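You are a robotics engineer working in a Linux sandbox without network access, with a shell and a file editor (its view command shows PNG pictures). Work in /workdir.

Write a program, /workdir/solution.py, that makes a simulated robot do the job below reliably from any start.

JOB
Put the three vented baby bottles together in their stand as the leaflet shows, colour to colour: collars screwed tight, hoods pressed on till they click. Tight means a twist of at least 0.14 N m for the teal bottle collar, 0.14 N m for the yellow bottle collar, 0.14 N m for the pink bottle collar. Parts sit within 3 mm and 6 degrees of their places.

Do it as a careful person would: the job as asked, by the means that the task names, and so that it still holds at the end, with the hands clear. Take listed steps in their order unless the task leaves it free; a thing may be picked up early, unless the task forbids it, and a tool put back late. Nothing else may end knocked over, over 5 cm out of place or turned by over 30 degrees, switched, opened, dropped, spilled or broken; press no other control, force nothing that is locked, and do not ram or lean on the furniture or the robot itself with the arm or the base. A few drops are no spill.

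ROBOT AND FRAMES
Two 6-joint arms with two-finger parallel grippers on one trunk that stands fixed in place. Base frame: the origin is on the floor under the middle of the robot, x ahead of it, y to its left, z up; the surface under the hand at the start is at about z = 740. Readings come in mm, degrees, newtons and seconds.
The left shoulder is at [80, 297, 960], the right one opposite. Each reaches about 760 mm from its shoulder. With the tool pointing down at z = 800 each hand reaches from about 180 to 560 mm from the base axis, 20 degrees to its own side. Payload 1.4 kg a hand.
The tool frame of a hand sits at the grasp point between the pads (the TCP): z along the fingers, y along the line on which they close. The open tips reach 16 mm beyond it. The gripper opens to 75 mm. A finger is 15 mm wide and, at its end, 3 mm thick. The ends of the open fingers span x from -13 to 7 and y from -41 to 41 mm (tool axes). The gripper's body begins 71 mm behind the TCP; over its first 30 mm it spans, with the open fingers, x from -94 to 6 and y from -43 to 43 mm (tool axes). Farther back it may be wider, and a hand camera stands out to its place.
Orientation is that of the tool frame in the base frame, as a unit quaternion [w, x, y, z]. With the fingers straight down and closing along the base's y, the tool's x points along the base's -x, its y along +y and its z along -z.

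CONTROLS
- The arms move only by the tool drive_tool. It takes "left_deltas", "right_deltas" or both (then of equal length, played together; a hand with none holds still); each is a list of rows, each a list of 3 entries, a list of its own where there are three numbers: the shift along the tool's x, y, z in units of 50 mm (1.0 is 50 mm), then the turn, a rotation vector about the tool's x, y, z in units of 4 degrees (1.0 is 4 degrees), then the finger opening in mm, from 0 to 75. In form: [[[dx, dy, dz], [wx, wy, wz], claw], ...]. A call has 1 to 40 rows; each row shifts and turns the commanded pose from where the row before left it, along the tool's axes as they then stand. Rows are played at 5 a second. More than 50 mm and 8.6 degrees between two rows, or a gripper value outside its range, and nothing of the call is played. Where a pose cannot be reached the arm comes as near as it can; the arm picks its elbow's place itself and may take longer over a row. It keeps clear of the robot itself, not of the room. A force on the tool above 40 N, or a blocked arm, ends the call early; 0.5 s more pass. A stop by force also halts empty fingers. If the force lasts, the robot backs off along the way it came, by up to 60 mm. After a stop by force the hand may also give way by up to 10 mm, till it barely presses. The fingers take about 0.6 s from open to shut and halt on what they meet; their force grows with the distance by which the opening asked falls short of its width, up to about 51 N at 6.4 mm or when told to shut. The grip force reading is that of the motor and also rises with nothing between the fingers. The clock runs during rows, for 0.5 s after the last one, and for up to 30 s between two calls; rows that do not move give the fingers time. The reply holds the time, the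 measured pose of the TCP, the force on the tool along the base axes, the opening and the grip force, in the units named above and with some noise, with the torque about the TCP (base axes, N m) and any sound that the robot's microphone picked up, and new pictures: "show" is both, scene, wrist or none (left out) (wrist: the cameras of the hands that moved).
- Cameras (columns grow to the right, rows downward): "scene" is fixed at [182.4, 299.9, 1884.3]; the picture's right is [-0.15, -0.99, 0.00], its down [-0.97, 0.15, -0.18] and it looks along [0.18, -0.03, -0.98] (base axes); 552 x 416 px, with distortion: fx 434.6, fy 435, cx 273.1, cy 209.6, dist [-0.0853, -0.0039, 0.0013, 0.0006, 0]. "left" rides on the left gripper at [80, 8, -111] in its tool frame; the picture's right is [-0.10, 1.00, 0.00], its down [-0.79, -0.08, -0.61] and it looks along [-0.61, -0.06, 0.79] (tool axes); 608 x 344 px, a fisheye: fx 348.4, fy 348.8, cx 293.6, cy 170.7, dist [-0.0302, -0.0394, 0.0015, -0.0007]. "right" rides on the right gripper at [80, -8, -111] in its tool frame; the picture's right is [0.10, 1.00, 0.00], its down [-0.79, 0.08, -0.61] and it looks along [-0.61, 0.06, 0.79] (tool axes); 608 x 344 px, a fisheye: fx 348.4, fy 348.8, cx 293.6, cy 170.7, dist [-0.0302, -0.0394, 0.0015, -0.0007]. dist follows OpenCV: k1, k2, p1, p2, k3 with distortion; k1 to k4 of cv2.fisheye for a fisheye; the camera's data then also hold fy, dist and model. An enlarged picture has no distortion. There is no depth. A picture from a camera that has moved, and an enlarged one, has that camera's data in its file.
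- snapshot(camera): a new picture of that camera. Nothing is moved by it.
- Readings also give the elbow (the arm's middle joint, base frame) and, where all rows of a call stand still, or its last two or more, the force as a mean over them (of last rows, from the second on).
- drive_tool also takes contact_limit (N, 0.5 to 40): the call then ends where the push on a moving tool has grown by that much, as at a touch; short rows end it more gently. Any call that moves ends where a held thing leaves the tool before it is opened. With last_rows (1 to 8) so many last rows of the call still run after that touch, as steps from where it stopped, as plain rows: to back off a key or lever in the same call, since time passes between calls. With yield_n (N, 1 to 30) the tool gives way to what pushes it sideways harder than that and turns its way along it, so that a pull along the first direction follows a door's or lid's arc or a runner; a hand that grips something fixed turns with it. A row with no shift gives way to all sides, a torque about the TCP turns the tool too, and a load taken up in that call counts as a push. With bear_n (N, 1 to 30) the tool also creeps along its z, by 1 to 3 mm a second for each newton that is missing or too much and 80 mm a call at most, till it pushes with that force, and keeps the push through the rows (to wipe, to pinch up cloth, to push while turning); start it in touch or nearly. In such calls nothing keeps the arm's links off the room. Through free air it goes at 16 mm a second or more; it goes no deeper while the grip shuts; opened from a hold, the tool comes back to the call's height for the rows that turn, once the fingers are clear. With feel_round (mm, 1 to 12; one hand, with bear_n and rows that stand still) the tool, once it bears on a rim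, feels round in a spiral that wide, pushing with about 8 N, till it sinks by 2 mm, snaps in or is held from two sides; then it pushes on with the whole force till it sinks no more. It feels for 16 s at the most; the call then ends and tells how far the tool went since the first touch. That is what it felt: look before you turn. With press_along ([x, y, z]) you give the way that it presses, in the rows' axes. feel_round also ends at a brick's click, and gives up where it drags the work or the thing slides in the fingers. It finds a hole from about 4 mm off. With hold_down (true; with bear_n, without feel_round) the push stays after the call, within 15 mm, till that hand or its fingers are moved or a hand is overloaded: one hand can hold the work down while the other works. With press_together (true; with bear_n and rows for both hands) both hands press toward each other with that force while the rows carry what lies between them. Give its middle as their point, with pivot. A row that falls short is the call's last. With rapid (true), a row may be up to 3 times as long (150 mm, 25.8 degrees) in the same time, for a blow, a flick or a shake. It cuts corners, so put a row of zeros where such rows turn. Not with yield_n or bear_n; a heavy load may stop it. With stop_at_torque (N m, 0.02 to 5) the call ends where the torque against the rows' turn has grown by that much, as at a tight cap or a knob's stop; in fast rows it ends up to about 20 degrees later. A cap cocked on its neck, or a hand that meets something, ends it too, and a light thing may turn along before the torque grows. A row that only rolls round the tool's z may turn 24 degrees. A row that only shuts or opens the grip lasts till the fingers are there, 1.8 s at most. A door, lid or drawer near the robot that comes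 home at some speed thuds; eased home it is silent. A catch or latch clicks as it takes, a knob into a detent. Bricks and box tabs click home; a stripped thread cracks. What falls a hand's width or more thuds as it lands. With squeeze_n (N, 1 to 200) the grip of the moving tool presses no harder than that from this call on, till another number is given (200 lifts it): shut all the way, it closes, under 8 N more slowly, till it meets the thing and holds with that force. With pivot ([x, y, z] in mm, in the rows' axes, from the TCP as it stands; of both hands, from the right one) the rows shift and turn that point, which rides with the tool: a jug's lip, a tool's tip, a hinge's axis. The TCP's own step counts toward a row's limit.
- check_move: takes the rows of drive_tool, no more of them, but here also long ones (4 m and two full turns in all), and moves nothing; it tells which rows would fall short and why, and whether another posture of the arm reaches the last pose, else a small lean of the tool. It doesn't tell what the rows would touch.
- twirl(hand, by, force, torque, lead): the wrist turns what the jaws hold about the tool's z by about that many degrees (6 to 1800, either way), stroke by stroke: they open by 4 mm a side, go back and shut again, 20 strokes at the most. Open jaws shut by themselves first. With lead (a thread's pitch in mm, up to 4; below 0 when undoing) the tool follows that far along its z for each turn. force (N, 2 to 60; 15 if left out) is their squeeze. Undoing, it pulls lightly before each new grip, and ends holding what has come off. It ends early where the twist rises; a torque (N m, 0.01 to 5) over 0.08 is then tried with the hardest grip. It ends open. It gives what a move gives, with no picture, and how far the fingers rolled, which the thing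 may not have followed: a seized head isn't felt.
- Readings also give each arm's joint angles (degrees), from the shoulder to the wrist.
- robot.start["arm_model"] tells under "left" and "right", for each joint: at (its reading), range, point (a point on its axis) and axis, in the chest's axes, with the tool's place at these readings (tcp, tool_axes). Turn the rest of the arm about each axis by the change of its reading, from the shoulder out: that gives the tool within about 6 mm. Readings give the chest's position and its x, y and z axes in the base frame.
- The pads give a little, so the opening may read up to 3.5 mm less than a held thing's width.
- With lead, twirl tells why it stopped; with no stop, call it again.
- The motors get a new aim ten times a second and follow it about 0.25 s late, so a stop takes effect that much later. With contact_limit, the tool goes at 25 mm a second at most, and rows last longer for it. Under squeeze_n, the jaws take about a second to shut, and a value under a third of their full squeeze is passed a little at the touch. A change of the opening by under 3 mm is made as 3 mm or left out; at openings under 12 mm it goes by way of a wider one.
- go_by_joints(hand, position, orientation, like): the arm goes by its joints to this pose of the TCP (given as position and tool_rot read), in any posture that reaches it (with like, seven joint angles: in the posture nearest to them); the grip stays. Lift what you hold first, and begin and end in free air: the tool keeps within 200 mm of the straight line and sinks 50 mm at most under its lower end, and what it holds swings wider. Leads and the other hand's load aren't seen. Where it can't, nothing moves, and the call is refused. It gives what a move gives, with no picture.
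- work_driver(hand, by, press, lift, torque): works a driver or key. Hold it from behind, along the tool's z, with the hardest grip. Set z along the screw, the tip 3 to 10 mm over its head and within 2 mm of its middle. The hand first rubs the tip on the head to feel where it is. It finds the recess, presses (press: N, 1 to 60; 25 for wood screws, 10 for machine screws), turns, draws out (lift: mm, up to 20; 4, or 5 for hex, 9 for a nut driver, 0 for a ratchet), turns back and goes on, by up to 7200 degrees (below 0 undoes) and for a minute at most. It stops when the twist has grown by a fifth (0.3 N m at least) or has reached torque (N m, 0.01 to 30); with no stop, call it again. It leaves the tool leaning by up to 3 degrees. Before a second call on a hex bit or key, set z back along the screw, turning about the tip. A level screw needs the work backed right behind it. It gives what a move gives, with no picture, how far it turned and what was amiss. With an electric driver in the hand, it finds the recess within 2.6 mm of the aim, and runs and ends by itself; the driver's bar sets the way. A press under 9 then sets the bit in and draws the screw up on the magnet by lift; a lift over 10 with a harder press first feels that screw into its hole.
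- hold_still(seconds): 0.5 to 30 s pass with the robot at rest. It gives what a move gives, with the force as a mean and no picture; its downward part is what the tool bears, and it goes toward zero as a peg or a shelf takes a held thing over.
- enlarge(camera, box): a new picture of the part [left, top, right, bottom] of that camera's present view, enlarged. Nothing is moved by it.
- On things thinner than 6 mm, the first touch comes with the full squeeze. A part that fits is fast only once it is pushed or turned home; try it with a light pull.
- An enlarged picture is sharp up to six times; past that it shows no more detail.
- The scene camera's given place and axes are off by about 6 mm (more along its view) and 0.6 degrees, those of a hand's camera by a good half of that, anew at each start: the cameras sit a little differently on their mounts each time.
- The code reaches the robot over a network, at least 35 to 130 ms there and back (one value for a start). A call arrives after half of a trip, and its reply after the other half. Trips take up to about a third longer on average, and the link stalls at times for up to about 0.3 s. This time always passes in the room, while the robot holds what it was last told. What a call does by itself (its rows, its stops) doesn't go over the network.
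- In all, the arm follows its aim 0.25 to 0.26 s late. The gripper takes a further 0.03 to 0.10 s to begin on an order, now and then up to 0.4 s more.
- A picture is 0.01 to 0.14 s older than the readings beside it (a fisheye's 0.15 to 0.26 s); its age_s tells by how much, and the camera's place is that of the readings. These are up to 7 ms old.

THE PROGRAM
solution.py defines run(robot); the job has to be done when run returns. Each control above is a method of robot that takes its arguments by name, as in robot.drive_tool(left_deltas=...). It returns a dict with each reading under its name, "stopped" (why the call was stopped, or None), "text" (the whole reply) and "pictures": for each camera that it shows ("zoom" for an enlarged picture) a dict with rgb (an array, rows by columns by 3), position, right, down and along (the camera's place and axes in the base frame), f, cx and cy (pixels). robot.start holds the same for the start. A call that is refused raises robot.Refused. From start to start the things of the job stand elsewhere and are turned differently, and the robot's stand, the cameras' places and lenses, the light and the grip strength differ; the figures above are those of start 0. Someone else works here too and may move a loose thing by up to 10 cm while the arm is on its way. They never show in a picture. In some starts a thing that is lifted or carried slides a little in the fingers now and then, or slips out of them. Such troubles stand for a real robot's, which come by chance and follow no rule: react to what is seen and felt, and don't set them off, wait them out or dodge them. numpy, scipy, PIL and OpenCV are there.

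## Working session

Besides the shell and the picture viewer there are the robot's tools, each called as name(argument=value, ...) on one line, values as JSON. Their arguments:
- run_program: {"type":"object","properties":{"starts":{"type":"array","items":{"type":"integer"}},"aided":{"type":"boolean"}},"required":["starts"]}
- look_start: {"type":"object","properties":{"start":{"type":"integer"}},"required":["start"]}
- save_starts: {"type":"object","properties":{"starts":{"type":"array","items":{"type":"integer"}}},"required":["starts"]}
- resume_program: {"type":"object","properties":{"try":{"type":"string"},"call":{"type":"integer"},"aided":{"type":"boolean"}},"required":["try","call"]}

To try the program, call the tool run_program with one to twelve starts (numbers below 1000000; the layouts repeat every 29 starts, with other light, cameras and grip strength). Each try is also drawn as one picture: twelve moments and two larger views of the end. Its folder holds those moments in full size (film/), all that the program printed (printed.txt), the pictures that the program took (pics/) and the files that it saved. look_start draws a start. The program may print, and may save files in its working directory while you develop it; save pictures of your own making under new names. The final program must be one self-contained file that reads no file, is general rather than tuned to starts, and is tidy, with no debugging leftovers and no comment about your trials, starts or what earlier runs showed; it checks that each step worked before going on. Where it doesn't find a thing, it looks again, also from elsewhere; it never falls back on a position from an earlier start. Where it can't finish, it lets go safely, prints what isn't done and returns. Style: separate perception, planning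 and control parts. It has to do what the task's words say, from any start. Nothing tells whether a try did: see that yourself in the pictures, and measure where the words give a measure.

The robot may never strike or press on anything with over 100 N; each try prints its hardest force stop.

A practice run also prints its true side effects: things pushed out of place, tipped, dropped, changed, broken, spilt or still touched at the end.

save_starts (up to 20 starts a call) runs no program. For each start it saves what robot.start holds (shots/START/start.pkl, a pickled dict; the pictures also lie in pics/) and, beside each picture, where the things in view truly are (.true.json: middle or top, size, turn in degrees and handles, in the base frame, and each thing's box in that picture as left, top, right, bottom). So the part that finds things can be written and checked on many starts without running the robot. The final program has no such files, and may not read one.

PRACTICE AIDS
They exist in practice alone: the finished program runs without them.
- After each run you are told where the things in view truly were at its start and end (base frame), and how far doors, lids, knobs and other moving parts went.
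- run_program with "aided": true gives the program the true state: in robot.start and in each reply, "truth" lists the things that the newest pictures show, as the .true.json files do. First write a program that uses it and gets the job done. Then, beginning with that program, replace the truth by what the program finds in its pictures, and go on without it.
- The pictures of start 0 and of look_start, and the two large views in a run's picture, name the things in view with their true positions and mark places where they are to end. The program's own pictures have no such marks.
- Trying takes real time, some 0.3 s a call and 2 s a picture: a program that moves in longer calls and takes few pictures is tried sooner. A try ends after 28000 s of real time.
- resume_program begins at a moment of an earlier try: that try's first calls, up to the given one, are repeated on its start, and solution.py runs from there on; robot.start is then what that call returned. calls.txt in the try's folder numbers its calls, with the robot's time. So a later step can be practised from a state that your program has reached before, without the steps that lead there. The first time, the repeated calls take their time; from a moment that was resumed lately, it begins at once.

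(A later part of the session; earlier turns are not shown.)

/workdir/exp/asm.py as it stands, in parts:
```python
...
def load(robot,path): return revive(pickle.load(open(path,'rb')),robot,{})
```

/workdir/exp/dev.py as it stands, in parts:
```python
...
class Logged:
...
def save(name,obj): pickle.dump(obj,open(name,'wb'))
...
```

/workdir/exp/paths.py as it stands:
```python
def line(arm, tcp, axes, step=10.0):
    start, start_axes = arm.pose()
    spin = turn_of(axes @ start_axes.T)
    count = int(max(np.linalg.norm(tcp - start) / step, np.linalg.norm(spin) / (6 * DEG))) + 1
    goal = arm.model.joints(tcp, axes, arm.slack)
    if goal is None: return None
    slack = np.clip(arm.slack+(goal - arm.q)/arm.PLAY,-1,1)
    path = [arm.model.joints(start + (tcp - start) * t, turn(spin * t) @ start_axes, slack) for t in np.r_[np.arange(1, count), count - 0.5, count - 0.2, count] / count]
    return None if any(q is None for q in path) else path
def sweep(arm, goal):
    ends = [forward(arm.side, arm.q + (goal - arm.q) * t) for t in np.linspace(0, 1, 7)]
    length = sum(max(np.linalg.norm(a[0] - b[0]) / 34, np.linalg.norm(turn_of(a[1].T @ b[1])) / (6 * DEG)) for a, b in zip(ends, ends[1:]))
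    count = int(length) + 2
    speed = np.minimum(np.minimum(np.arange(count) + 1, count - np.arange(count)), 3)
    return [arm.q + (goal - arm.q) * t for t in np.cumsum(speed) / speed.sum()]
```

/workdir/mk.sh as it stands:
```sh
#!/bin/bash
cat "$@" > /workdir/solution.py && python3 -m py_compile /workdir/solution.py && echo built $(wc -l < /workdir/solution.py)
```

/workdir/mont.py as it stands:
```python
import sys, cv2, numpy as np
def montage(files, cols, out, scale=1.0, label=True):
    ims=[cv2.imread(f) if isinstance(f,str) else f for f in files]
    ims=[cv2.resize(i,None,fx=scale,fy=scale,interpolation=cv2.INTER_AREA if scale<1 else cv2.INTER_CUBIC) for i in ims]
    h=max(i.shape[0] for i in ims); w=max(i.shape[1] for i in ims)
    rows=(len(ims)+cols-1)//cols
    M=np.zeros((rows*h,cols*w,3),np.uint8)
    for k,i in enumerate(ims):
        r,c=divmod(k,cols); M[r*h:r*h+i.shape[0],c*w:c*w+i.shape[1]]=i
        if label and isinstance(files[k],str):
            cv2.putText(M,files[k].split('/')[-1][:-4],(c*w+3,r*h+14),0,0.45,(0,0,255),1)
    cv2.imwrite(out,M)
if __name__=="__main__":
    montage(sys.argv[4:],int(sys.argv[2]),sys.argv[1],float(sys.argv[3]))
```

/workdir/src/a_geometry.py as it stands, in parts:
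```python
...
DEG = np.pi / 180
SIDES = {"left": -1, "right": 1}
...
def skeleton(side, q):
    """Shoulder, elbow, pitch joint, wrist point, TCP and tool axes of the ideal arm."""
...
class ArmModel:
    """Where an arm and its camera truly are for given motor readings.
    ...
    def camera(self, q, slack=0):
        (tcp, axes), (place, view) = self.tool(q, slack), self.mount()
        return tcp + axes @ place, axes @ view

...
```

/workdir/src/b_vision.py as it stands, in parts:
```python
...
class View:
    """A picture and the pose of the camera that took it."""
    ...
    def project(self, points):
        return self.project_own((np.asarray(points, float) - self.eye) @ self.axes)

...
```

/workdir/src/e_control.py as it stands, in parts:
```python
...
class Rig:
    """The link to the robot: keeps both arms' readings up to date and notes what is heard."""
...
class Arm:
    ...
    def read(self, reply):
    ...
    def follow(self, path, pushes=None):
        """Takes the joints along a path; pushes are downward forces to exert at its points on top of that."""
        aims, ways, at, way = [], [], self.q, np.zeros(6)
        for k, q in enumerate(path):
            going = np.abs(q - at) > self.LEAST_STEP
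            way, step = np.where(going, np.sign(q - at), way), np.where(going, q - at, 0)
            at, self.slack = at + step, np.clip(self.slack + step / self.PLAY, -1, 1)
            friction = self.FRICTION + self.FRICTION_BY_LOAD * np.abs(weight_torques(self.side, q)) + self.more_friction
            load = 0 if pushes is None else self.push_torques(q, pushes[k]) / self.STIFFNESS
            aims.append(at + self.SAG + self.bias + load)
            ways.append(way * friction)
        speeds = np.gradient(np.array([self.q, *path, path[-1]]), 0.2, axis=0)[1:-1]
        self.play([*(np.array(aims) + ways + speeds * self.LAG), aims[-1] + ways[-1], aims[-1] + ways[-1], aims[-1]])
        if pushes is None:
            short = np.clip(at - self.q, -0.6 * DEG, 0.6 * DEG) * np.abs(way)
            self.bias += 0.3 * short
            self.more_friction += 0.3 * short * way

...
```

```bash
cd /workdir && paste <(cut -d't' -f1 runs/022_start0/l.txt | cut -c1-62) <(cut -d't' -f1 runs/022_start6/l.txt| cut -c10-62); sed -n '15,21p;29,35p' runs/022_start0/l.txt
```

```text
j1 F0.30 lead +0.09: +0.134 +0.131 +0.131 relax +0.197 +0.155 	lead +0.09: +0.068 +0.068 +0.068 relax +0.068 +0.065 
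j1 F0.30 lead +0.18: +0.055 +0.053 +0.053 relax +0.037 +0.011 	lead +0.18: +0.050 +0.050 +0.050 relax +0.048 +0.048 
j1 F0.30 lead +0.24: +0.094 +0.092 +0.105 relax +0.050 +0.048 	lead +0.24: +0.166 +0.179 +0.179 relax +0.177 +0.177 
j1 F0.30 lead +0.30: +0.057 +0.070 +0.068 relax +0.013 -0.024 	lead +0.30: +0.052 +0.092 +0.092 relax +0.078 +0.037 
j1 F0.30 lead +0.36: +0.094 +0.094 +0.107 relax +0.039 -0.002 	lead +0.36: +0.065 +0.078 +0.092 relax +0.024 -0.004 
j1 F0.30 lead +0.45: +0.136 +0.136 +0.147 relax +0.026 +0.026 	lead +0.45: +0.118 +0.118 +0.159 relax +0.092 -0.059 
j1 F0.30 lead +0.18: +0.066 +0.081 +0.094 relax +0.053 +0.039 	lead +0.18: +0.079 +0.079 +0.079 relax +0.050 +0.037 
j1 F0.30 lead -0.09: -0.029 -0.015 -0.015 relax -0.015 -0.015 	lead -0.09: -0.081 -0.083 -0.083 relax -0.083 -0.083 
j1 F0.30 lead -0.18: -0.066 -0.066 -0.068 relax -0.053 -0.053 	lead -0.18: -0.068 -0.068 -0.070 relax -0.070 -0.070 
j1 F0.30 lead -0.24: -0.132 -0.132 -0.145 relax -0.079 -0.081 	lead -0.24: -0.068 -0.068 -0.081 relax -0.028 +0.011 
j1 F0.30 lead -0.30: -0.081 -0.094 -0.094 relax -0.026 -0.026 	lead -0.30: -0.107 -0.107 -0.109 relax -0.042 -0.002 
j1 F0.30 lead -0.36: -0.081 -0.094 -0.092 relax -0.037 +0.018 	lead -0.36: -0.133 -0.146 -0.146 relax -0.065 -0.002 
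j1 F0.30 lead -0.45: -0.143 -0.140 -0.153 relax -0.083 -0.028 	lead -0.45: -0.157 -0.157 -0.170 relax -0.089 -0.089 
j1 F0.30 lead -0.18: -0.055 -0.055 -0.055 relax -0.013 +0.013 	lead -0.18: -0.015 -0.015 -0.015 relax +0.048 +0.074 
j2 F1.70 lead +0.51: +0.018 +0.018 +0.033 relax +0.019 +0.017 	lead +0.51: +0.028 +0.042 +0.058 relax +0.046 +0.032 
j2 F1.70 lead +1.02: +0.029 +0.029 +0.045 relax +0.016 +0.001 	lead +1.02: +0.111 +0.125 +0.125 relax +0.085 +0.056 
j2 F1.70 lead +1.36: +0.043 +0.058 +0.058 relax +0.017 +0.024 	lead +1.36: +0.112 +0.125 +0.141 relax +0.043 -0.000 
j2 F1.70 lead +1.70: +0.055 +0.069 +0.115 relax +0.056 +0.043 	lead +1.70: +0.176 +0.205 +0.205 relax +0.026 -0.019 
j2 F1.70 lead +2.04: +0.349 +0.446 +0.460 relax +0.405 +0.405 	lead +2.04: +0.256 +0.285 +0.299 relax +0.179 +0.166 
j2 F1.70 lead +2.54: +0.677 +1.067 +1.081 relax +1.026 +1.024 	lead +2.55: +0.613 +0.655 +0.671 relax +0.537 +0.521 
j2 F1.70 lead +1.02: +0.014 +0.030 +0.043 relax +0.002 +0.002 	lead +1.02: +0.039 +0.053 +0.069 relax +0.017 +0.002 
j2 F1.70 lead -0.51: -0.028 -0.031 -0.044 relax -0.044 -0.029 	lead -0.51: -0.099 -0.098 -0.114 relax -0.103 -0.103 
j2 F1.70 lead -1.02: -0.030 -0.046 -0.060 relax -0.047 -0.031 	lead -1.02: -0.098 -0.098 -0.127 relax -0.045 -0.046 
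j2 F1.70 lead -1.36: -0.056 -0.070 -0.108 relax -0.067 -0.064 	lead -1.36: -0.121 -0.137 -0.150 relax -0.022 -0.022 
j2 F1.70 lead -1.70: -0.070 -0.100 -0.114 relax -0.058 -0.058 	lead -1.70: -0.166 -0.179 -0.195 relax -0.027 -0.027 
j2 F1.70 lead -2.04: -0.090 -0.120 -0.150 relax -0.095 -0.095 	lead -2.04: -0.196 -0.210 -0.241 relax -0.055 -0.057 
j2 F1.70 lead -2.54: -0.491 -1.006 -1.022 relax -0.966 -0.966 	lead -2.55: -0.281 -0.479 -0.506 relax -0.355 -0.343 
j2 F1.70 lead -1.02: -0.041 -0.055 -0.084 relax -0.057 -0.044 	lead -1.02: -0.050 -0.064 -0.080 relax -0.011 -0.011 
j3 F1.10 lead +0.33: +0.007 +0.016 +0.026 relax +0.021 +0.002 	lead +0.33: +0.023 +0.025 +0.025 relax +0.033 +0.023 
j3 F1.10 lead +0.66: +0.015 +0.025 +0.035 relax +0.028 +0.020 	lead +0.66: +0.001 +0.001 +0.021 relax +0.047 +0.018 
j3 F1.10 lead +0.88: +0.012 +0.022 +0.043 relax +0.033 +0.023 	lead +0.88: +0.125 +0.164 +0.183 relax +0.222 +0.212 
j3 F1.10 lead +1.10: +0.010 +0.029 +0.049 relax +0.029 +0.010 	lead +1.10: +0.756 +0.776 +0.776 relax +0.760 +0.749 
j3 F1.10 lead +1.32: +0.029 +0.049 +0.140 relax +0.120 +0.099 	lead +1.32: +0.537 +0.613 +0.635 relax +0.626 +0.628 
j3 F1.10 lead +1.65: +0.041 +0.060 +0.090 relax +0.060 +0.041 	lead +1.65: +1.210 +1.217 +1.227 relax +1.194 +1.206 
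j3 F1.10 lead +0.66: +0.010 +0.019 +0.039 relax +0.020 +0.004 	lead +0.66: +0.209 +0.227 +0.235 relax +0.260 +0.260 
j3 F1.10 lead -0.33: -0.018 -0.037 -0.057 relax -0.055 -0.065 	lead -0.33: -0.014 -0.024 -0.034 relax -0.058 -0.058 
j3 F1.10 lead -0.66: -0.018 -0.028 -0.046 relax -0.046 -0.046 	lead -0.66: -0.039 -0.052 -0.061 relax -0.067 -0.057 
j3 F1.10 lead -0.88: -0.036 -0.107 -0.146 relax -0.141 -0.141 	lead -0.88: -0.005 -0.015 -0.044 relax -0.041 -0.031 
j3 F1.10 lead -1.10: -0.041 -0.050 -0.079 relax -0.070 -0.069 	lead -1.10: -0.002 -0.021 -0.078 relax -0.074 -0.065 
j3 F1.10 lead -1.32: -0.534 -0.560 -0.599 relax -0.598 -0.598 	lead -1.32: -0.153 -0.223 -0.272 relax -0.293 -0.282 
j3 F1.10 lead -1.65: -0.654 -0.859 -0.899 relax -0.891 -0.896 	lead -1.65: -0.038 -0.075 -0.136 relax -0.120 -0.120 
j3 F1.10 lead -0.66: -0.023 -0.042 -0.063 relax -0.059 -0.063 	lead -0.66: +0.013 -0.006 -0.026 relax -0.034 -0.034 
j4 F1.25 lead +0.38: -0.008 -0.023 -0.023 relax -0.038 -0.069 	lead +0.37: +0.035 +0.035 +0.035 relax +0.060 +0.060 
j4 F1.25 lead +0.75: -0.001 -0.001 -0.001 relax -0.024 -0.046 	lead +0.74: -0.002 -0.002 -0.027 relax -0.079 -0.079 
j4 F1.25 lead +1.00: +0.018 +0.018 +0.018 relax +0.010 -0.002 	lead +0.99: +0.034 +0.034 +0.034 relax +0.016 +0.013 
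j4 F1.25 lead +1.25: +0.141 +0.209 +0.209 relax +0.159 +0.144 	lead +1.23: +0.056 +0.079 +0.079 relax +0.055 +0.000 
j4 F1.25 lead +1.50: +0.099 +0.148 +0.166 relax +0.125 +0.098 	lead +1.48: +0.056 +0.068 +0.091 relax +0.048 +0.045 
j4 F1.25 lead +1.88: +0.474 +0.524 +0.524 relax +0.500 +0.478 	lead +1.85: +0.727 +0.988 +0.988 relax +0.935 +0.939 
j4 F1.25 lead +0.75: +0.050 +0.062 +0.062 relax +0.035 +0.012 	lead +0.74: -0.013 +0.010 +0.013 relax +0.012 +0.050 
j4 F1.25 lead -0.38: -0.019 -0.019 -0.042 relax -0.008 -0.008 	lead -0.37: +0.032 +0.032 +0.006 relax -0.008 -0.008 
j4 F1.25 lead -0.75: -0.023 -0.023 -0.027 relax -0.023 -0.023 	lead -0.74: -0.013 -0.015 -0.038 relax -0.025 -0.025 
j4 F1.25 lead -1.00: -0.068 -0.091 -0.095 relax -0.087 -0.087 	lead -0.99: -0.008 -0.012 -0.037 relax -0.056 -0.030 
j4 F1.25 lead -1.25: -0.049 -0.068 -0.068 relax -0.046 -0.046 	lead -1.23: -0.009 -0.009 -0.012 relax +0.030 -0.035 
j4 F1.25 lead -1.50: -0.038 -0.065 -0.027 relax +0.011 +0.015 	lead -1.48: -0.014 -0.033 -0.059 relax -0.039 -0.053 
j4 F1.25 lead -1.88: -0.221 -0.297 -0.324 relax -0.278 -0.278 	lead -1.85: -0.299 -0.330 -0.355 relax -0.342 -0.315 
j4 F1.25 lead -0.75: +0.000 -0.023 -0.023 relax +0.000 +0.023 	lead -0.74: -0.005 -0.028 -0.031 relax -0.026 -0.026 
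j5 F0.80 lead +0.24: +0.198 +0.204 +0.204 relax +0.136 +0.136 	lead +0.24: +0.136 +0.136 +0.136 relax +0.136 +0.136 
j5 F0.80 lead +0.48: +0.108 +0.108 +0.108 relax +0.006 -0.096 	lead +0.48: +0.006 +0.034 +0.034 relax +0.034 +0.034 
j5 F0.80 lead +0.64: +0.141 +0.136 +0.136 relax +0.062 +0.057 	lead +0.64: +0.249 +0.249 +0.249 relax +0.176 +0.176 
j5 F0.80 lead +0.80: +0.142 +0.170 +0.170 relax +0.062 -0.051 	lead +0.80: +0.305 +0.311 +0.311 relax +0.345 +0.169 
j5 F0.80 lead +0.96: +0.142 +0.176 +0.204 relax +0.096 +0.091 	lead +0.96: +0.317 +0.425 +0.425 relax +0.351 +0.317 
j5 F0.80 lead +1.20: +0.284 +0.278 +0.279 relax +0.097 +0.035 	lead +1.20: +0.249 +0.295 +0.290 relax -0.027 -0.136 
j5 F0.80 lead +0.48: -0.000 -0.006 +0.028 relax -0.012 -0.011 	lead +0.48: +0.142 +0.142 +0.142 relax +0.034 -0.034 
j5 F0.80 lead -0.24: -0.040 -0.040 -0.011 relax -0.011 -0.017 	lead -0.24: +0.034 +0.034 +0.034 relax +0.232 +0.340 
j5 F0.80 lead -0.48: +0.068 +0.062 +0.057 relax +0.091 +0.085 	lead -0.48: -0.198 -0.164 -0.170 relax -0.385 -0.385 
j5 F0.80 lead -0.64: -0.141 -0.147 -0.147 relax -0.079 -0.051 	lead -0.64: -0.028 -0.034 -0.034 relax +0.056 +0.125 
j5 F0.80 lead -0.80: -0.311 -0.317 -0.322 relax -0.147 -0.147 	lead -0.80: +0.068 -0.006 -0.006 relax +0.226 +0.158 
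j5 F0.80 lead -0.96: -0.034 -0.073 -0.068 relax +0.000 +0.022 	lead -0.96: -0.102 -0.102 -0.108 relax +0.028 +0.022 
j5 F0.80 lead -1.20: -0.283 -0.283 -0.323 relax -0.283 -0.119 	lead -1.20: -0.305 -0.312 -0.278 relax -0.317 -0.391 
j5 F0.80 lead -0.48: -0.277 -0.074 -0.079 relax -0.011 -0.011 	lead -0.48: -0.068 -0.068 -0.074 relax +0.040 +0.040 
j2 F1.70 lead +0.51: +0.018 +0.018 +0.033 relax +0.019 +0.017  t78.8 [ 0.16  0.    0.01  0.01  0.02 -0.  ]
j2 F1.70 lead +1.02: +0.029 +0.029 +0.045 relax +0.016 +0.001  t83.7 [-0.08 -0.    0.    0.   -0.01  0.  ]
j2 F1.70 lead +1.36: +0.043 +0.058 +0.058 relax +0.017 +0.024  t88.6 [ 0.07  0.01 -0.   -0.01  0.01 -0.  ]
j2 F1.70 lead +1.70: +0.055 +0.069 +0.115 relax +0.056 +0.043  t93.4 [-0.06  0.1  -0.08  0.02 -0.02  0.  ]
j2 F1.70 lead +2.04: +0.349 +0.446 +0.460 relax +0.405 +0.405  t98.5 [-0.03  0.4   0.   -0.    0.01 -0.  ]
j2 F1.70 lead +2.54: +0.677 +1.067 +1.081 relax +1.026 +1.024  t103.4 [-0.1   1.01 -0.01  0.08 -0.    0.  ]
j2 F1.70 lead +1.02: +0.014 +0.030 +0.043 relax +0.002 +0.002  t108.2 [-0.01 -0.    0.03 -0.08  0.   -0.  ]
j3 F1.10 lead +0.33: +0.007 +0.016 +0.026 relax +0.021 +0.002  t147.0 [ 0.01 -0.    0.    0.   -0.    0.  ]
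j3 F1.10 lead +0.66: +0.015 +0.025 +0.035 relax +0.028 +0.020  t151.8 [ 0.09  0.01 -0.01  0.08  0.   -0.  ]
j3 F1.10 lead +0.88: +0.012 +0.022 +0.043 relax +0.033 +0.023  t156.7 [ 0.01  0.    0.01  0.01 -0.    0.  ]
j3 F1.10 lead +1.10: +0.010 +0.029 +0.049 relax +0.029 +0.010  t161.5 [-0.   -0.03  0.07 -0.02  0.   -0.  ]
j3 F1.10 lead +1.32: +0.029 +0.049 +0.140 relax +0.120 +0.099  t166.3 [ 0.    0.03  0.04  0.01 -0.    0.  ]
j3 F1.10 lead +1.65: +0.041 +0.060 +0.090 relax +0.060 +0.041  t171.2 [ 0.   -0.01  0.08 -0.01 -0.    0.  ]
j3 F1.10 lead +0.66: +0.010 +0.019 +0.039 relax +0.020 +0.004  t176.0 [ 0.1  -0.01  0.    0.01 -0.    0.  ]
```

```bash
cd /workdir
cat > tmp/k2.py <<'EOF'
exec(open('src/a_geometry.py').read())
np.set_printoptions(precision=0,suppress=True)
for q in [(0,-25,130,60,0,0),(0,-35,130,70,0,0),(0,-40,125,70,0,0),(0,-45,130,75,0,0),(0,-30,110,75,0,0),(0,-20,100,75,0,0),(0,-10,95,75,0,0),(0,-50,140,70,0,0),(0,-45,125,65,0,0)]:
    s=skeleton('left',np.array(q)*DEG); c=ArmModel('left').camera(np.array(q)*DEG)
    print(q,'elbow',s[1],'pj',s[2],'tcp',s[4],'lean',180-sum(q[1:4]),'cam',c[0],'dip',round(np.degrees(np.arcsin(-c[1][2,2]))))
EOF
python3 tmp/k2.py; cat shots/0/pics/000_left.true.json | head -c 900; python3 -c "
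import pickle;s=pickle.load(open('/workdir/shots/0/start.pkl','rb'));print(s.keys());print({k:v for k,v in s['pictures']['left'].items() if k!='rgb'})"
```

```text
(0, -25, 130, 60, 0, 0) elbow [ -32.  300. 1199.] pj [ 221.  300. 1194.] tcp [240. 300. 950.] lean 15 cam [ 133.  308. 1037.] dip 37
(0, -35, 130, 70, 0, 0) elbow [ -71.  300. 1176.] pj [ 178.  300. 1215.] tcp [198. 300. 971.] lean 15 cam [  90.  308. 1058.] dip 37
(0, -40, 125, 70, 0, 0) elbow [ -90.  300. 1162.] pj [ 149.  300. 1243.] tcp [ 211.  300. 1007.] lean 25 cam [  90.  308. 1074.] dip 27
(0, -45, 130, 75, 0, 0) elbow [-107.  300. 1147.] pj [ 132.  300. 1228.] tcp [173. 300. 987.] lean 20 cam [  58.  308. 1064.] dip 32
(0, -30, 110, 75, 0, 0) elbow [ -52.  300. 1189.] pj [ 179.  300. 1290.] tcp [ 241.  300. 1054.] lean 25 cam [ 119.  308. 1121.] dip 27
(0, -20, 100, 75, 0, 0) elbow [ -10.  300. 1208.] pj [ 221.  300. 1310.] tcp [ 282.  300. 1073.] lean 25 cam [ 161.  308. 1141.] dip 27
(0, -10, 95, 75, 0, 0) elbow [  34.  300. 1220.] pj [ 273.  300. 1301.] tcp [ 314.  300. 1060.] lean 20 cam [ 199.  308. 1138.] dip 32
(0, -50, 140, 70, 0, 0) elbow [-122.  300. 1130.] pj [ 123.  300. 1190.] tcp [164. 300. 949.] lean 20 cam [  49.  308. 1026.] dip 32
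(0, -45, 125, 65, 0, 0) elbow [-107.  300. 1147.] pj [ 124.  300. 1248.] tcp [ 226.  300. 1026.] lean 35 cam [  95.  308. 1071.] dip 17
{"time_s": 0.0, "things": [{"name": "bottle stand", "centre": [444.0, 245.0, 756.0], "size": [255.0, 90.0, 32.0], "yaw": 85.0, "tilt": 0, "foot_top_z": [740.0, 772.0], "box": [187, 91, 393, 165]}, {"name": "teal vented bottle", "centre": [423.0, 639.0, 794.0], "size": [52.0, 52.0, 108.0], "yaw": 60.0, "tilt": 0, "foot_top_z": [740.0, 848.0], "box": [535, 68, 599, 142]}, {"name": "vent tube", "centre": [626.0, 656.0, 783.0], "size": [38.0, 38.0, 87.0], "yaw": 173.0, "tilt": 0, "foot_top_z": [740.0, 827.0], "box": [536, 205, 553, 224]}, {"name": "latex teat", "centre": [300.0, 27.0, 760.0], "size": [38.0, 38.0, 40.0], "yaw": 37.0, "tilt": 0, "foot_top_z": [740.0, 780.0], "box": [76, 37, 111, 75]}, {"name": "yellow vented bottle", "centre": [299.0, 465.0, 794.0], "size": [52.0, 52.0, 108.0], "yaw": 74.0, "tilt": 0, "foot_top_z": [740.0, 848.0], "box": [439, -26, 535, 55]}, {"name": "vent tudict_keys(['stopped', 'text', 'clock', 'left_position', 'left_tool_rot', 'left_wrist_force', 'left_moment', 'left_finger_gap', 'left_finger_force', 'left_joint angles', 'left_elbow', 'right_position', 'right_tool_rot', 'right_wrist_force', 'right_moment', 'right_finger_gap', 'right_finger_force', 'right_joint angles', 'right_elbow', 'chest position', 'chest axes', 'pictures', 'arm_model'])
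{'position': array([ 220.9,  266.5, 1102.8]), 'right': array([1.097e-01, 9.940e-01, 5.000e-04]), 'down': array([ 0.7788, -0.0862,  0.6214]), 'along': array([ 0.6176, -0.0677, -0.7836]), 'f': 348.4, 'cx': 293.6, 'cy': 170.7, 'fy': 348.8, 'dist': array([-0.0302, -0.0394,  0.0015, -0.0007]), 'model': 'fisheye', 'age_s': 0.243}
```

```bash
cd /workdir && python3 - <<'EOF'
import re
s=open('src/e_control.py').read()
s=s.replace("aims[-1] + ways[-1], aims[-1] + ways[-1], aims[-1]])","*(aims[-1] + k * ways[-1] for k in (1, 1, 0.5))])")
open('src/e_control.py','w').write(s)
EOF
cat > exp/e11.py <<'EOF'
def run(robot):
    robot=Logged(robot); rig=Rig(robot); D=dict(scene=[],wrist=[],truth={})
    def note():
        for t in robot.truth: D['truth'][(t['name'],tuple(t['centre']))]=t
    note()
    for A in rig.arms.values(): A.follow(sweep(A,np.array([10 if A.side=='left' else 0,-35,130,70,0,0])*DEG))
    pic=robot.snapshot(camera='scene')['pictures']['scene']; v=View(pic); D['scene0']=pic; note(); D['q0']={s:A.q.copy() for s,A in rig.arms.items()}
    u=v.project(np.array([(x,y,z) for x in (150,480,810) for y in (-530,100,730) for z in (740,860)],float))
    lo=np.maximum(u.min(0),0); hi=np.minimum(u.max(0),v.size); n=np.ceil((hi-lo)/200).astype(int); step=(hi-lo)/n
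    for i in range(n[0]):
        for j in range(n[1]):
            a=np.maximum(lo+step*[i,j]-6,0); b=np.minimum(lo+step*[i+1,j+1]+6,v.size)
            D['scene'].append(robot.enlarge(camera='scene',box=[int(x) for x in (*a,*b)])['pictures']['zoom'])
    for A in rig.arms.values():
        s=SIDES[A.side]
        for q in ([(25,-25,130,60,0,-15),(-5,-15,115,75,0,20),(-45,-25,130,60,0,0),(-25,0,110,70,12,-25),(10,-35,130,70,0,0)] if s<0 else [(10,-25,130,60,0,15),(45,-25,130,60,0,-10),(25,0,110,70,-12,25),(0,-35,130,70,0,0)]):
            A.follow(sweep(A,np.array(q)*DEG)); pic=robot.snapshot(camera=A.side)['pictures'][A.side]; note()
            D['wrist'].append(dict(side=A.side,q=A.q.copy(),slack=A.slack.copy(),gap=A.gap,pic=pic,truth=robot.truth))
    save('survey.pkl',D)
EOF
./mk.sh src/a_geometry.py src/b_vision.py src/e_control.py exp/dev.py exp/paths.py exp/e11.py
```

```text
built 648
```

run_program(starts=[0,10], aided=true)

```text
start 0: the program ran to its end; ended at 31 s after 27 calls; force stops 0; side effects: none; picture: runs/023_start0/film.png
truly, at the start (base frame, mm): bottle stand middle [444.0, 245.0, 756.0], turned 85.0 degrees; teal vented bottle middle [423.0, 639.0, 794.0], turned 60.0 degrees; vent tube middle [626.0, 656.0, 783.0], turned 173.0 degrees; latex teat middle [300.0, 27.0, 760.0], turned 37.0 degrees; yellow vented bottle middle [299.0, 465.0, 794.0], turned 74.0 degrees; vent tube middle [582.0, 455.0, 783.0], turned 102.0 degrees; latex teat middle [329.0, 170.0, 760.0], turned -167.0 degrees; pink vented bottle middle [424.0, 497.0, 794.0], turned -78.0 degrees; vent tube middle [335.0, 330.0, 783.0], turned -121.0 degrees; latex teat middle [255.0, 128.0, 760.0], turned 61.0 degrees; teal bottle collar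 middle [252.0, -136.0, 750.0], turned -161.0 degrees; teal teat hood middle [594.0, 290.0, 762.0], turned -146.0 degrees; yellow bottle collar middle [385.0, 6.0, 750.0], turned -10.0 degrees; yellow teat hood middle [650.0, 23.0, 762.0], turned 76.0 degrees; pink bottle collar middle [436.0, -94.0, 750.0], turned -128.0 degrees; pink teat hood middle [570.0, 56.0, 762.0], turned -10.0 degrees
truly, at the end (base frame, mm): bottle stand middle [444.0, 245.0, 756.0], turned 85.0 degrees; teal vented bottle middle [423.0, 639.0, 794.0], turned 60.0 degrees; vent tube middle [626.0, 656.0, 783.0], turned 173.0 degrees; latex teat middle [300.0, 27.0, 760.0], turned 37.0 degrees; yellow vented bottle middle [299.0, 465.0, 794.0], turned 74.0 degrees; vent tube middle [582.0, 455.0, 783.0], turned 102.0 degrees; latex teat middle [329.0, 170.0, 760.0], turned -167.0 degrees; pink vented bottle middle [424.0, 497.0, 794.0], turned -78.0 degrees; vent tube middle [335.0, 330.0, 783.0], turned -121.0 degrees; latex teat middle [255.0, 128.0, 760.0], turned 61.0 degrees; teal bottle collar middle [252.0, -136.0, 750.0], turned -161.0 degrees; teal teat hood middle [594.0, 290.0, 762.0], turned -146.0 degrees; yellow bottle collar middle [385.0, 6.0, 750.0], turned -10.0 degrees; yellow teat hood middle [650.0, 23.0, 762.0], turned 76.0 degrees; pink bottle collar middle [436.0, -94.0, 750.0], turned -128.0 degrees; pink teat hood middle [570.0, 56.0, 762.0], turned -10.0 degrees

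start 10: the program ran to its end; ended at 32 s after 27 calls; force stops 0; side effects: none; picture: runs/023_start10/film.png
truly, at the start (base frame, mm): bottle stand middle [484.0, 90.0, 756.0], turned -90.0 degrees; teal vented bottle middle [432.0, 384.0, 794.0], turned 23.0 degrees; vent tube middle [607.0, 292.0, 783.0], turned -138.0 degrees; latex teat middle [315.0, -150.0, 760.0], turned 62.0 degrees; yellow vented bottle middle [298.0, 325.0, 794.0], turned 60.0 degrees; vent tube middle [611.0, 144.0, 783.0], turned 145.0 degrees; latex teat middle [314.0, -349.0, 760.0], turned -173.0 degrees; pink vented bottle middle [472.0, 280.0, 794.0], turned 69.0 degrees; vent tube middle [562.0, 416.0, 755.0], turned -101.0 degrees; latex teat middle [366.0, 66.0, 760.0], turned 2.0 degrees; teal bottle collar middle [372.0, -262.0, 750.0], turned 11.0 degrees; teal teat hood middle [524.0, -278.0, 762.0], turned 165.0 degrees; yellow bottle collar middle [335.0, 180.0, 750.0], turned 84.0 degrees; yellow teat hood middle [609.0, -51.0, 762.0], turned 101.0 degrees; pink bottle collar middle [388.0, -66.0, 750.0], turned -172.0 degrees; pink teat hood middle [702.0, -247.0, 762.0], turned 89.0 degrees
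truly, at the end (base frame, mm): bottle stand middle [484.0, 90.0, 756.0], turned -90.0 degrees; teal vented bottle middle [432.0, 384.0, 794.0], turned 23.0 degrees; vent tube middle [607.0, 292.0, 783.0], turned -138.0 degrees; latex teat middle [315.0, -150.0, 760.0], turned 62.0 degrees; yellow vented bottle middle [298.0, 325.0, 794.0], turned 60.0 degrees; vent tube middle [611.0, 144.0, 783.0], turned 145.0 degrees; latex teat middle [314.0, -349.0, 760.0], turned -173.0 degrees; pink vented bottle middle [472.0, 280.0, 794.0], turned 69.0 degrees; vent tube middle [562.0, 416.0, 755.0], turned -101.0 degrees; latex teat middle [366.0, 66.0, 760.0], turned 2.0 degrees; teal bottle collar middle [372.0, -262.0, 750.0], turned 11.0 degrees; teal teat hood middle [524.0, -278.0, 762.0], turned 165.0 degrees; yellow bottle collar middle [335.0, 180.0, 750.0], turned 84.0 degrees; yellow teat hood middle [609.0, -51.0, 762.0], turned 101.0 degrees; pink bottle collar middle [388.0, -66.0, 750.0], turned -172.0 degrees; pink teat hood middle [702.0, -247.0, 762.0], turned 89.0 degrees
```

```bash
cd /workdir && ls runs/023_start10/pics | head -50 | tr '\n' ' '; python3 - <<'EOF'
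import pickle,sys
from mont import montage
D=pickle.load(open('runs/023_start10/survey.pkl','rb'))
print([(p['rgb'].shape,round(p['f'])) for p in D['scene']], {k:v for k,v in D['scene'][0].items() if k!='rgb'})
montage([w['pic']['rgb'][::-1,::-1,::-1].copy() for w in D['wrist']],3,'tmp/m.png',1.0)
montage([p['rgb'][...,::-1].copy() for p in D['scene']],3,'tmp/m2.png',0.9)
EOF
```

```text
000_left.json 000_left.png 000_right.json 000_right.png 000_scene.json 000_scene.png 004_scene.json 004_scene.png 005_zoom.json 005_zoom.png 006_zoom.json 006_zoom.png 007_zoom.json 007_zoom.png 008_zoom.json 008_zoom.png 009_zoom.json 009_zoom.png 010_zoom.json 010_zoom.png 012_left.json 012_left.png 015_left.json 015_left.png 017_left.json 017_left.png 020_left.json 020_left.png 022_left.json 022_left.png 024_right.json 024_right.png 027_right.json 027_right.png 029_right.json 029_right.png 032_right.json 032_right.png [((417, 552, 3), 1090), ((417, 552, 3), 1109), ((417, 552, 3), 1113), ((417, 552, 3), 1135), ((417, 552, 3), 1111), ((417, 552, 3), 1134)] {'position': array([ -23.5,  900.9, 1761.8]), 'right': array([-0.8994, -0.4372,  0.    ]), 'down': array([-0.3103,  0.6383, -0.7045]), 'along': array([ 0.308 , -0.6336, -0.7097]), 'f': 1089.6, 'cx': 619.1, 'cy': 347.5, 'age_s': 0.045}
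```

View /workdir/tmp/m.png

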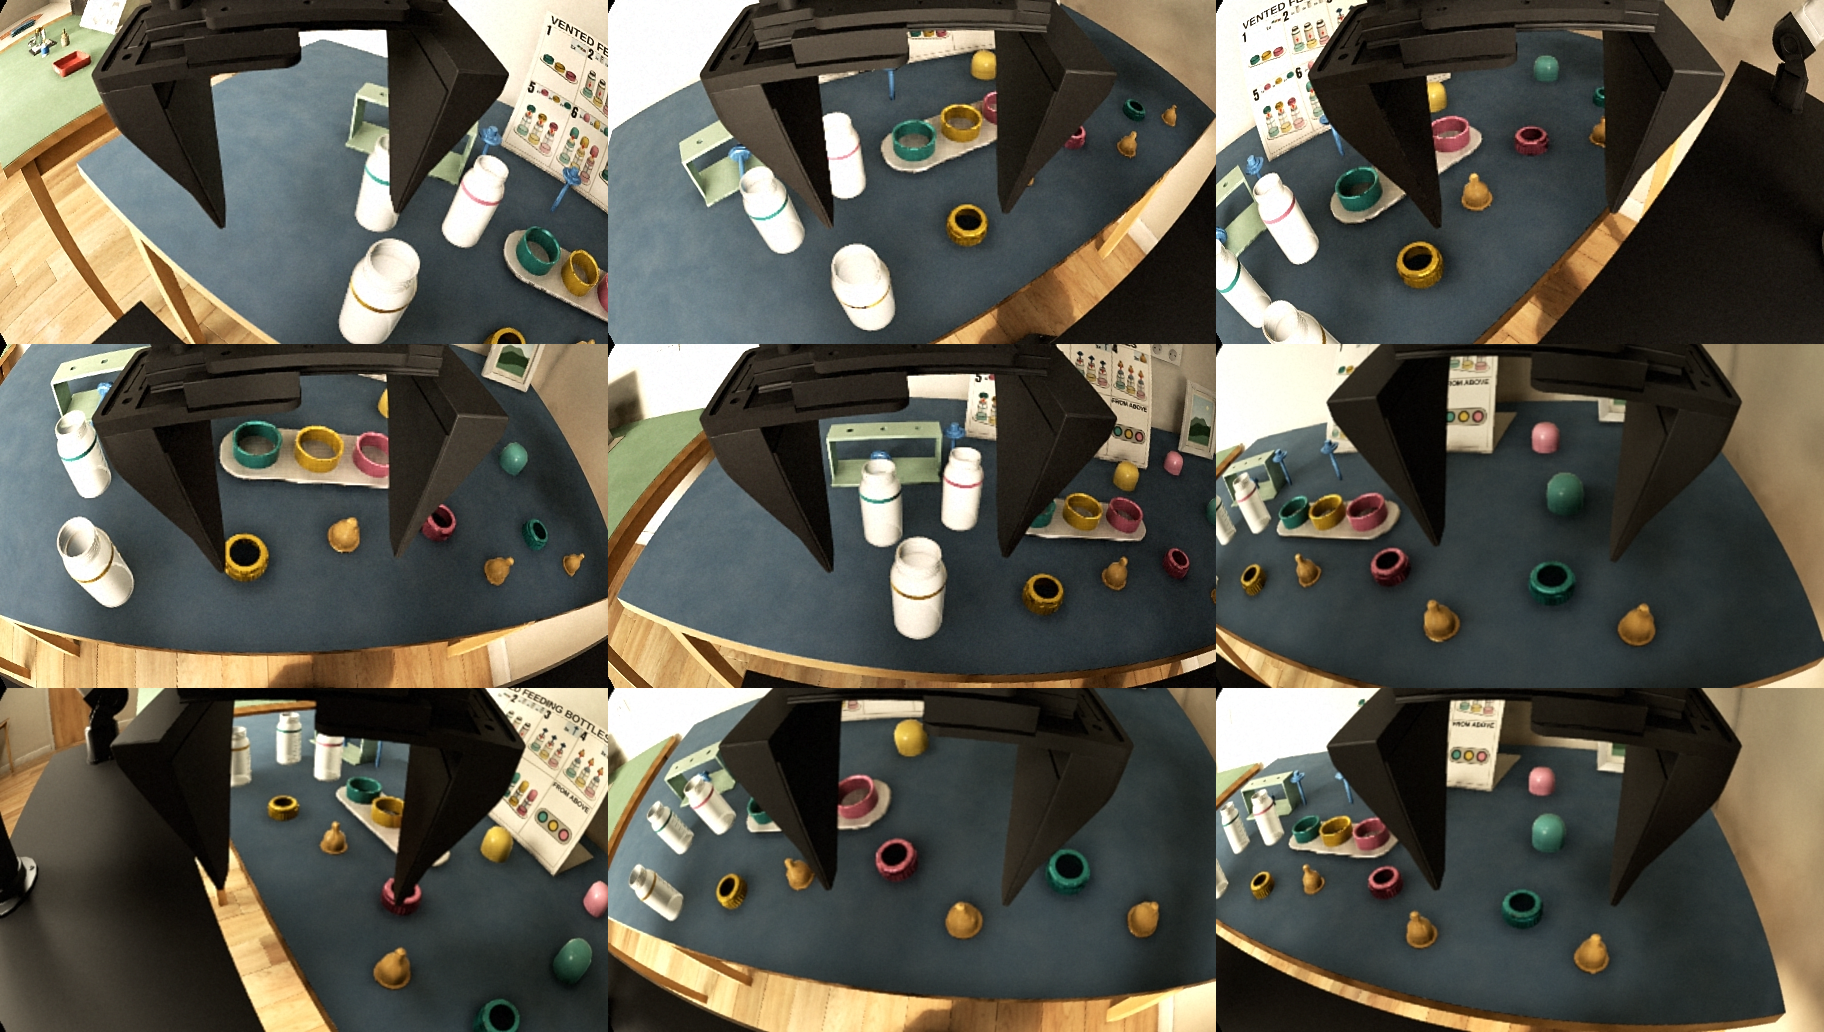

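View /workdir/tmp/m2.png

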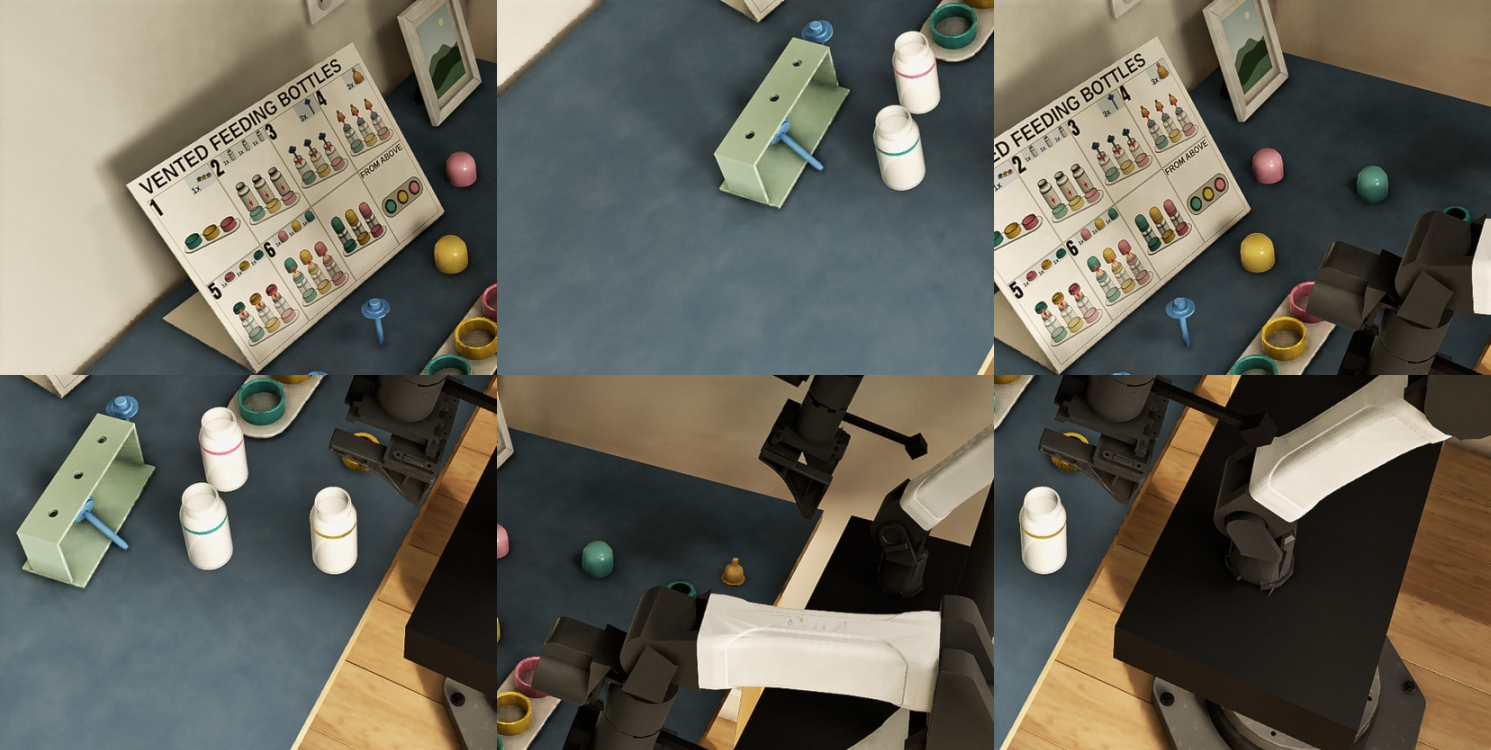

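```bash
cd /workdir && sed -i "s/np.array(\[10 if A.side=='left' else 0,-35,130,70,0,0\])/np.array([80 if A.side=='left' else -10,-35,130,70,0,0])/" exp/e11.py && ./mk.sh src/a_geometry.py src/b_vision.py src/e_control.py exp/dev.py exp/paths.py exp/e11.py
```

```text
built 648
```

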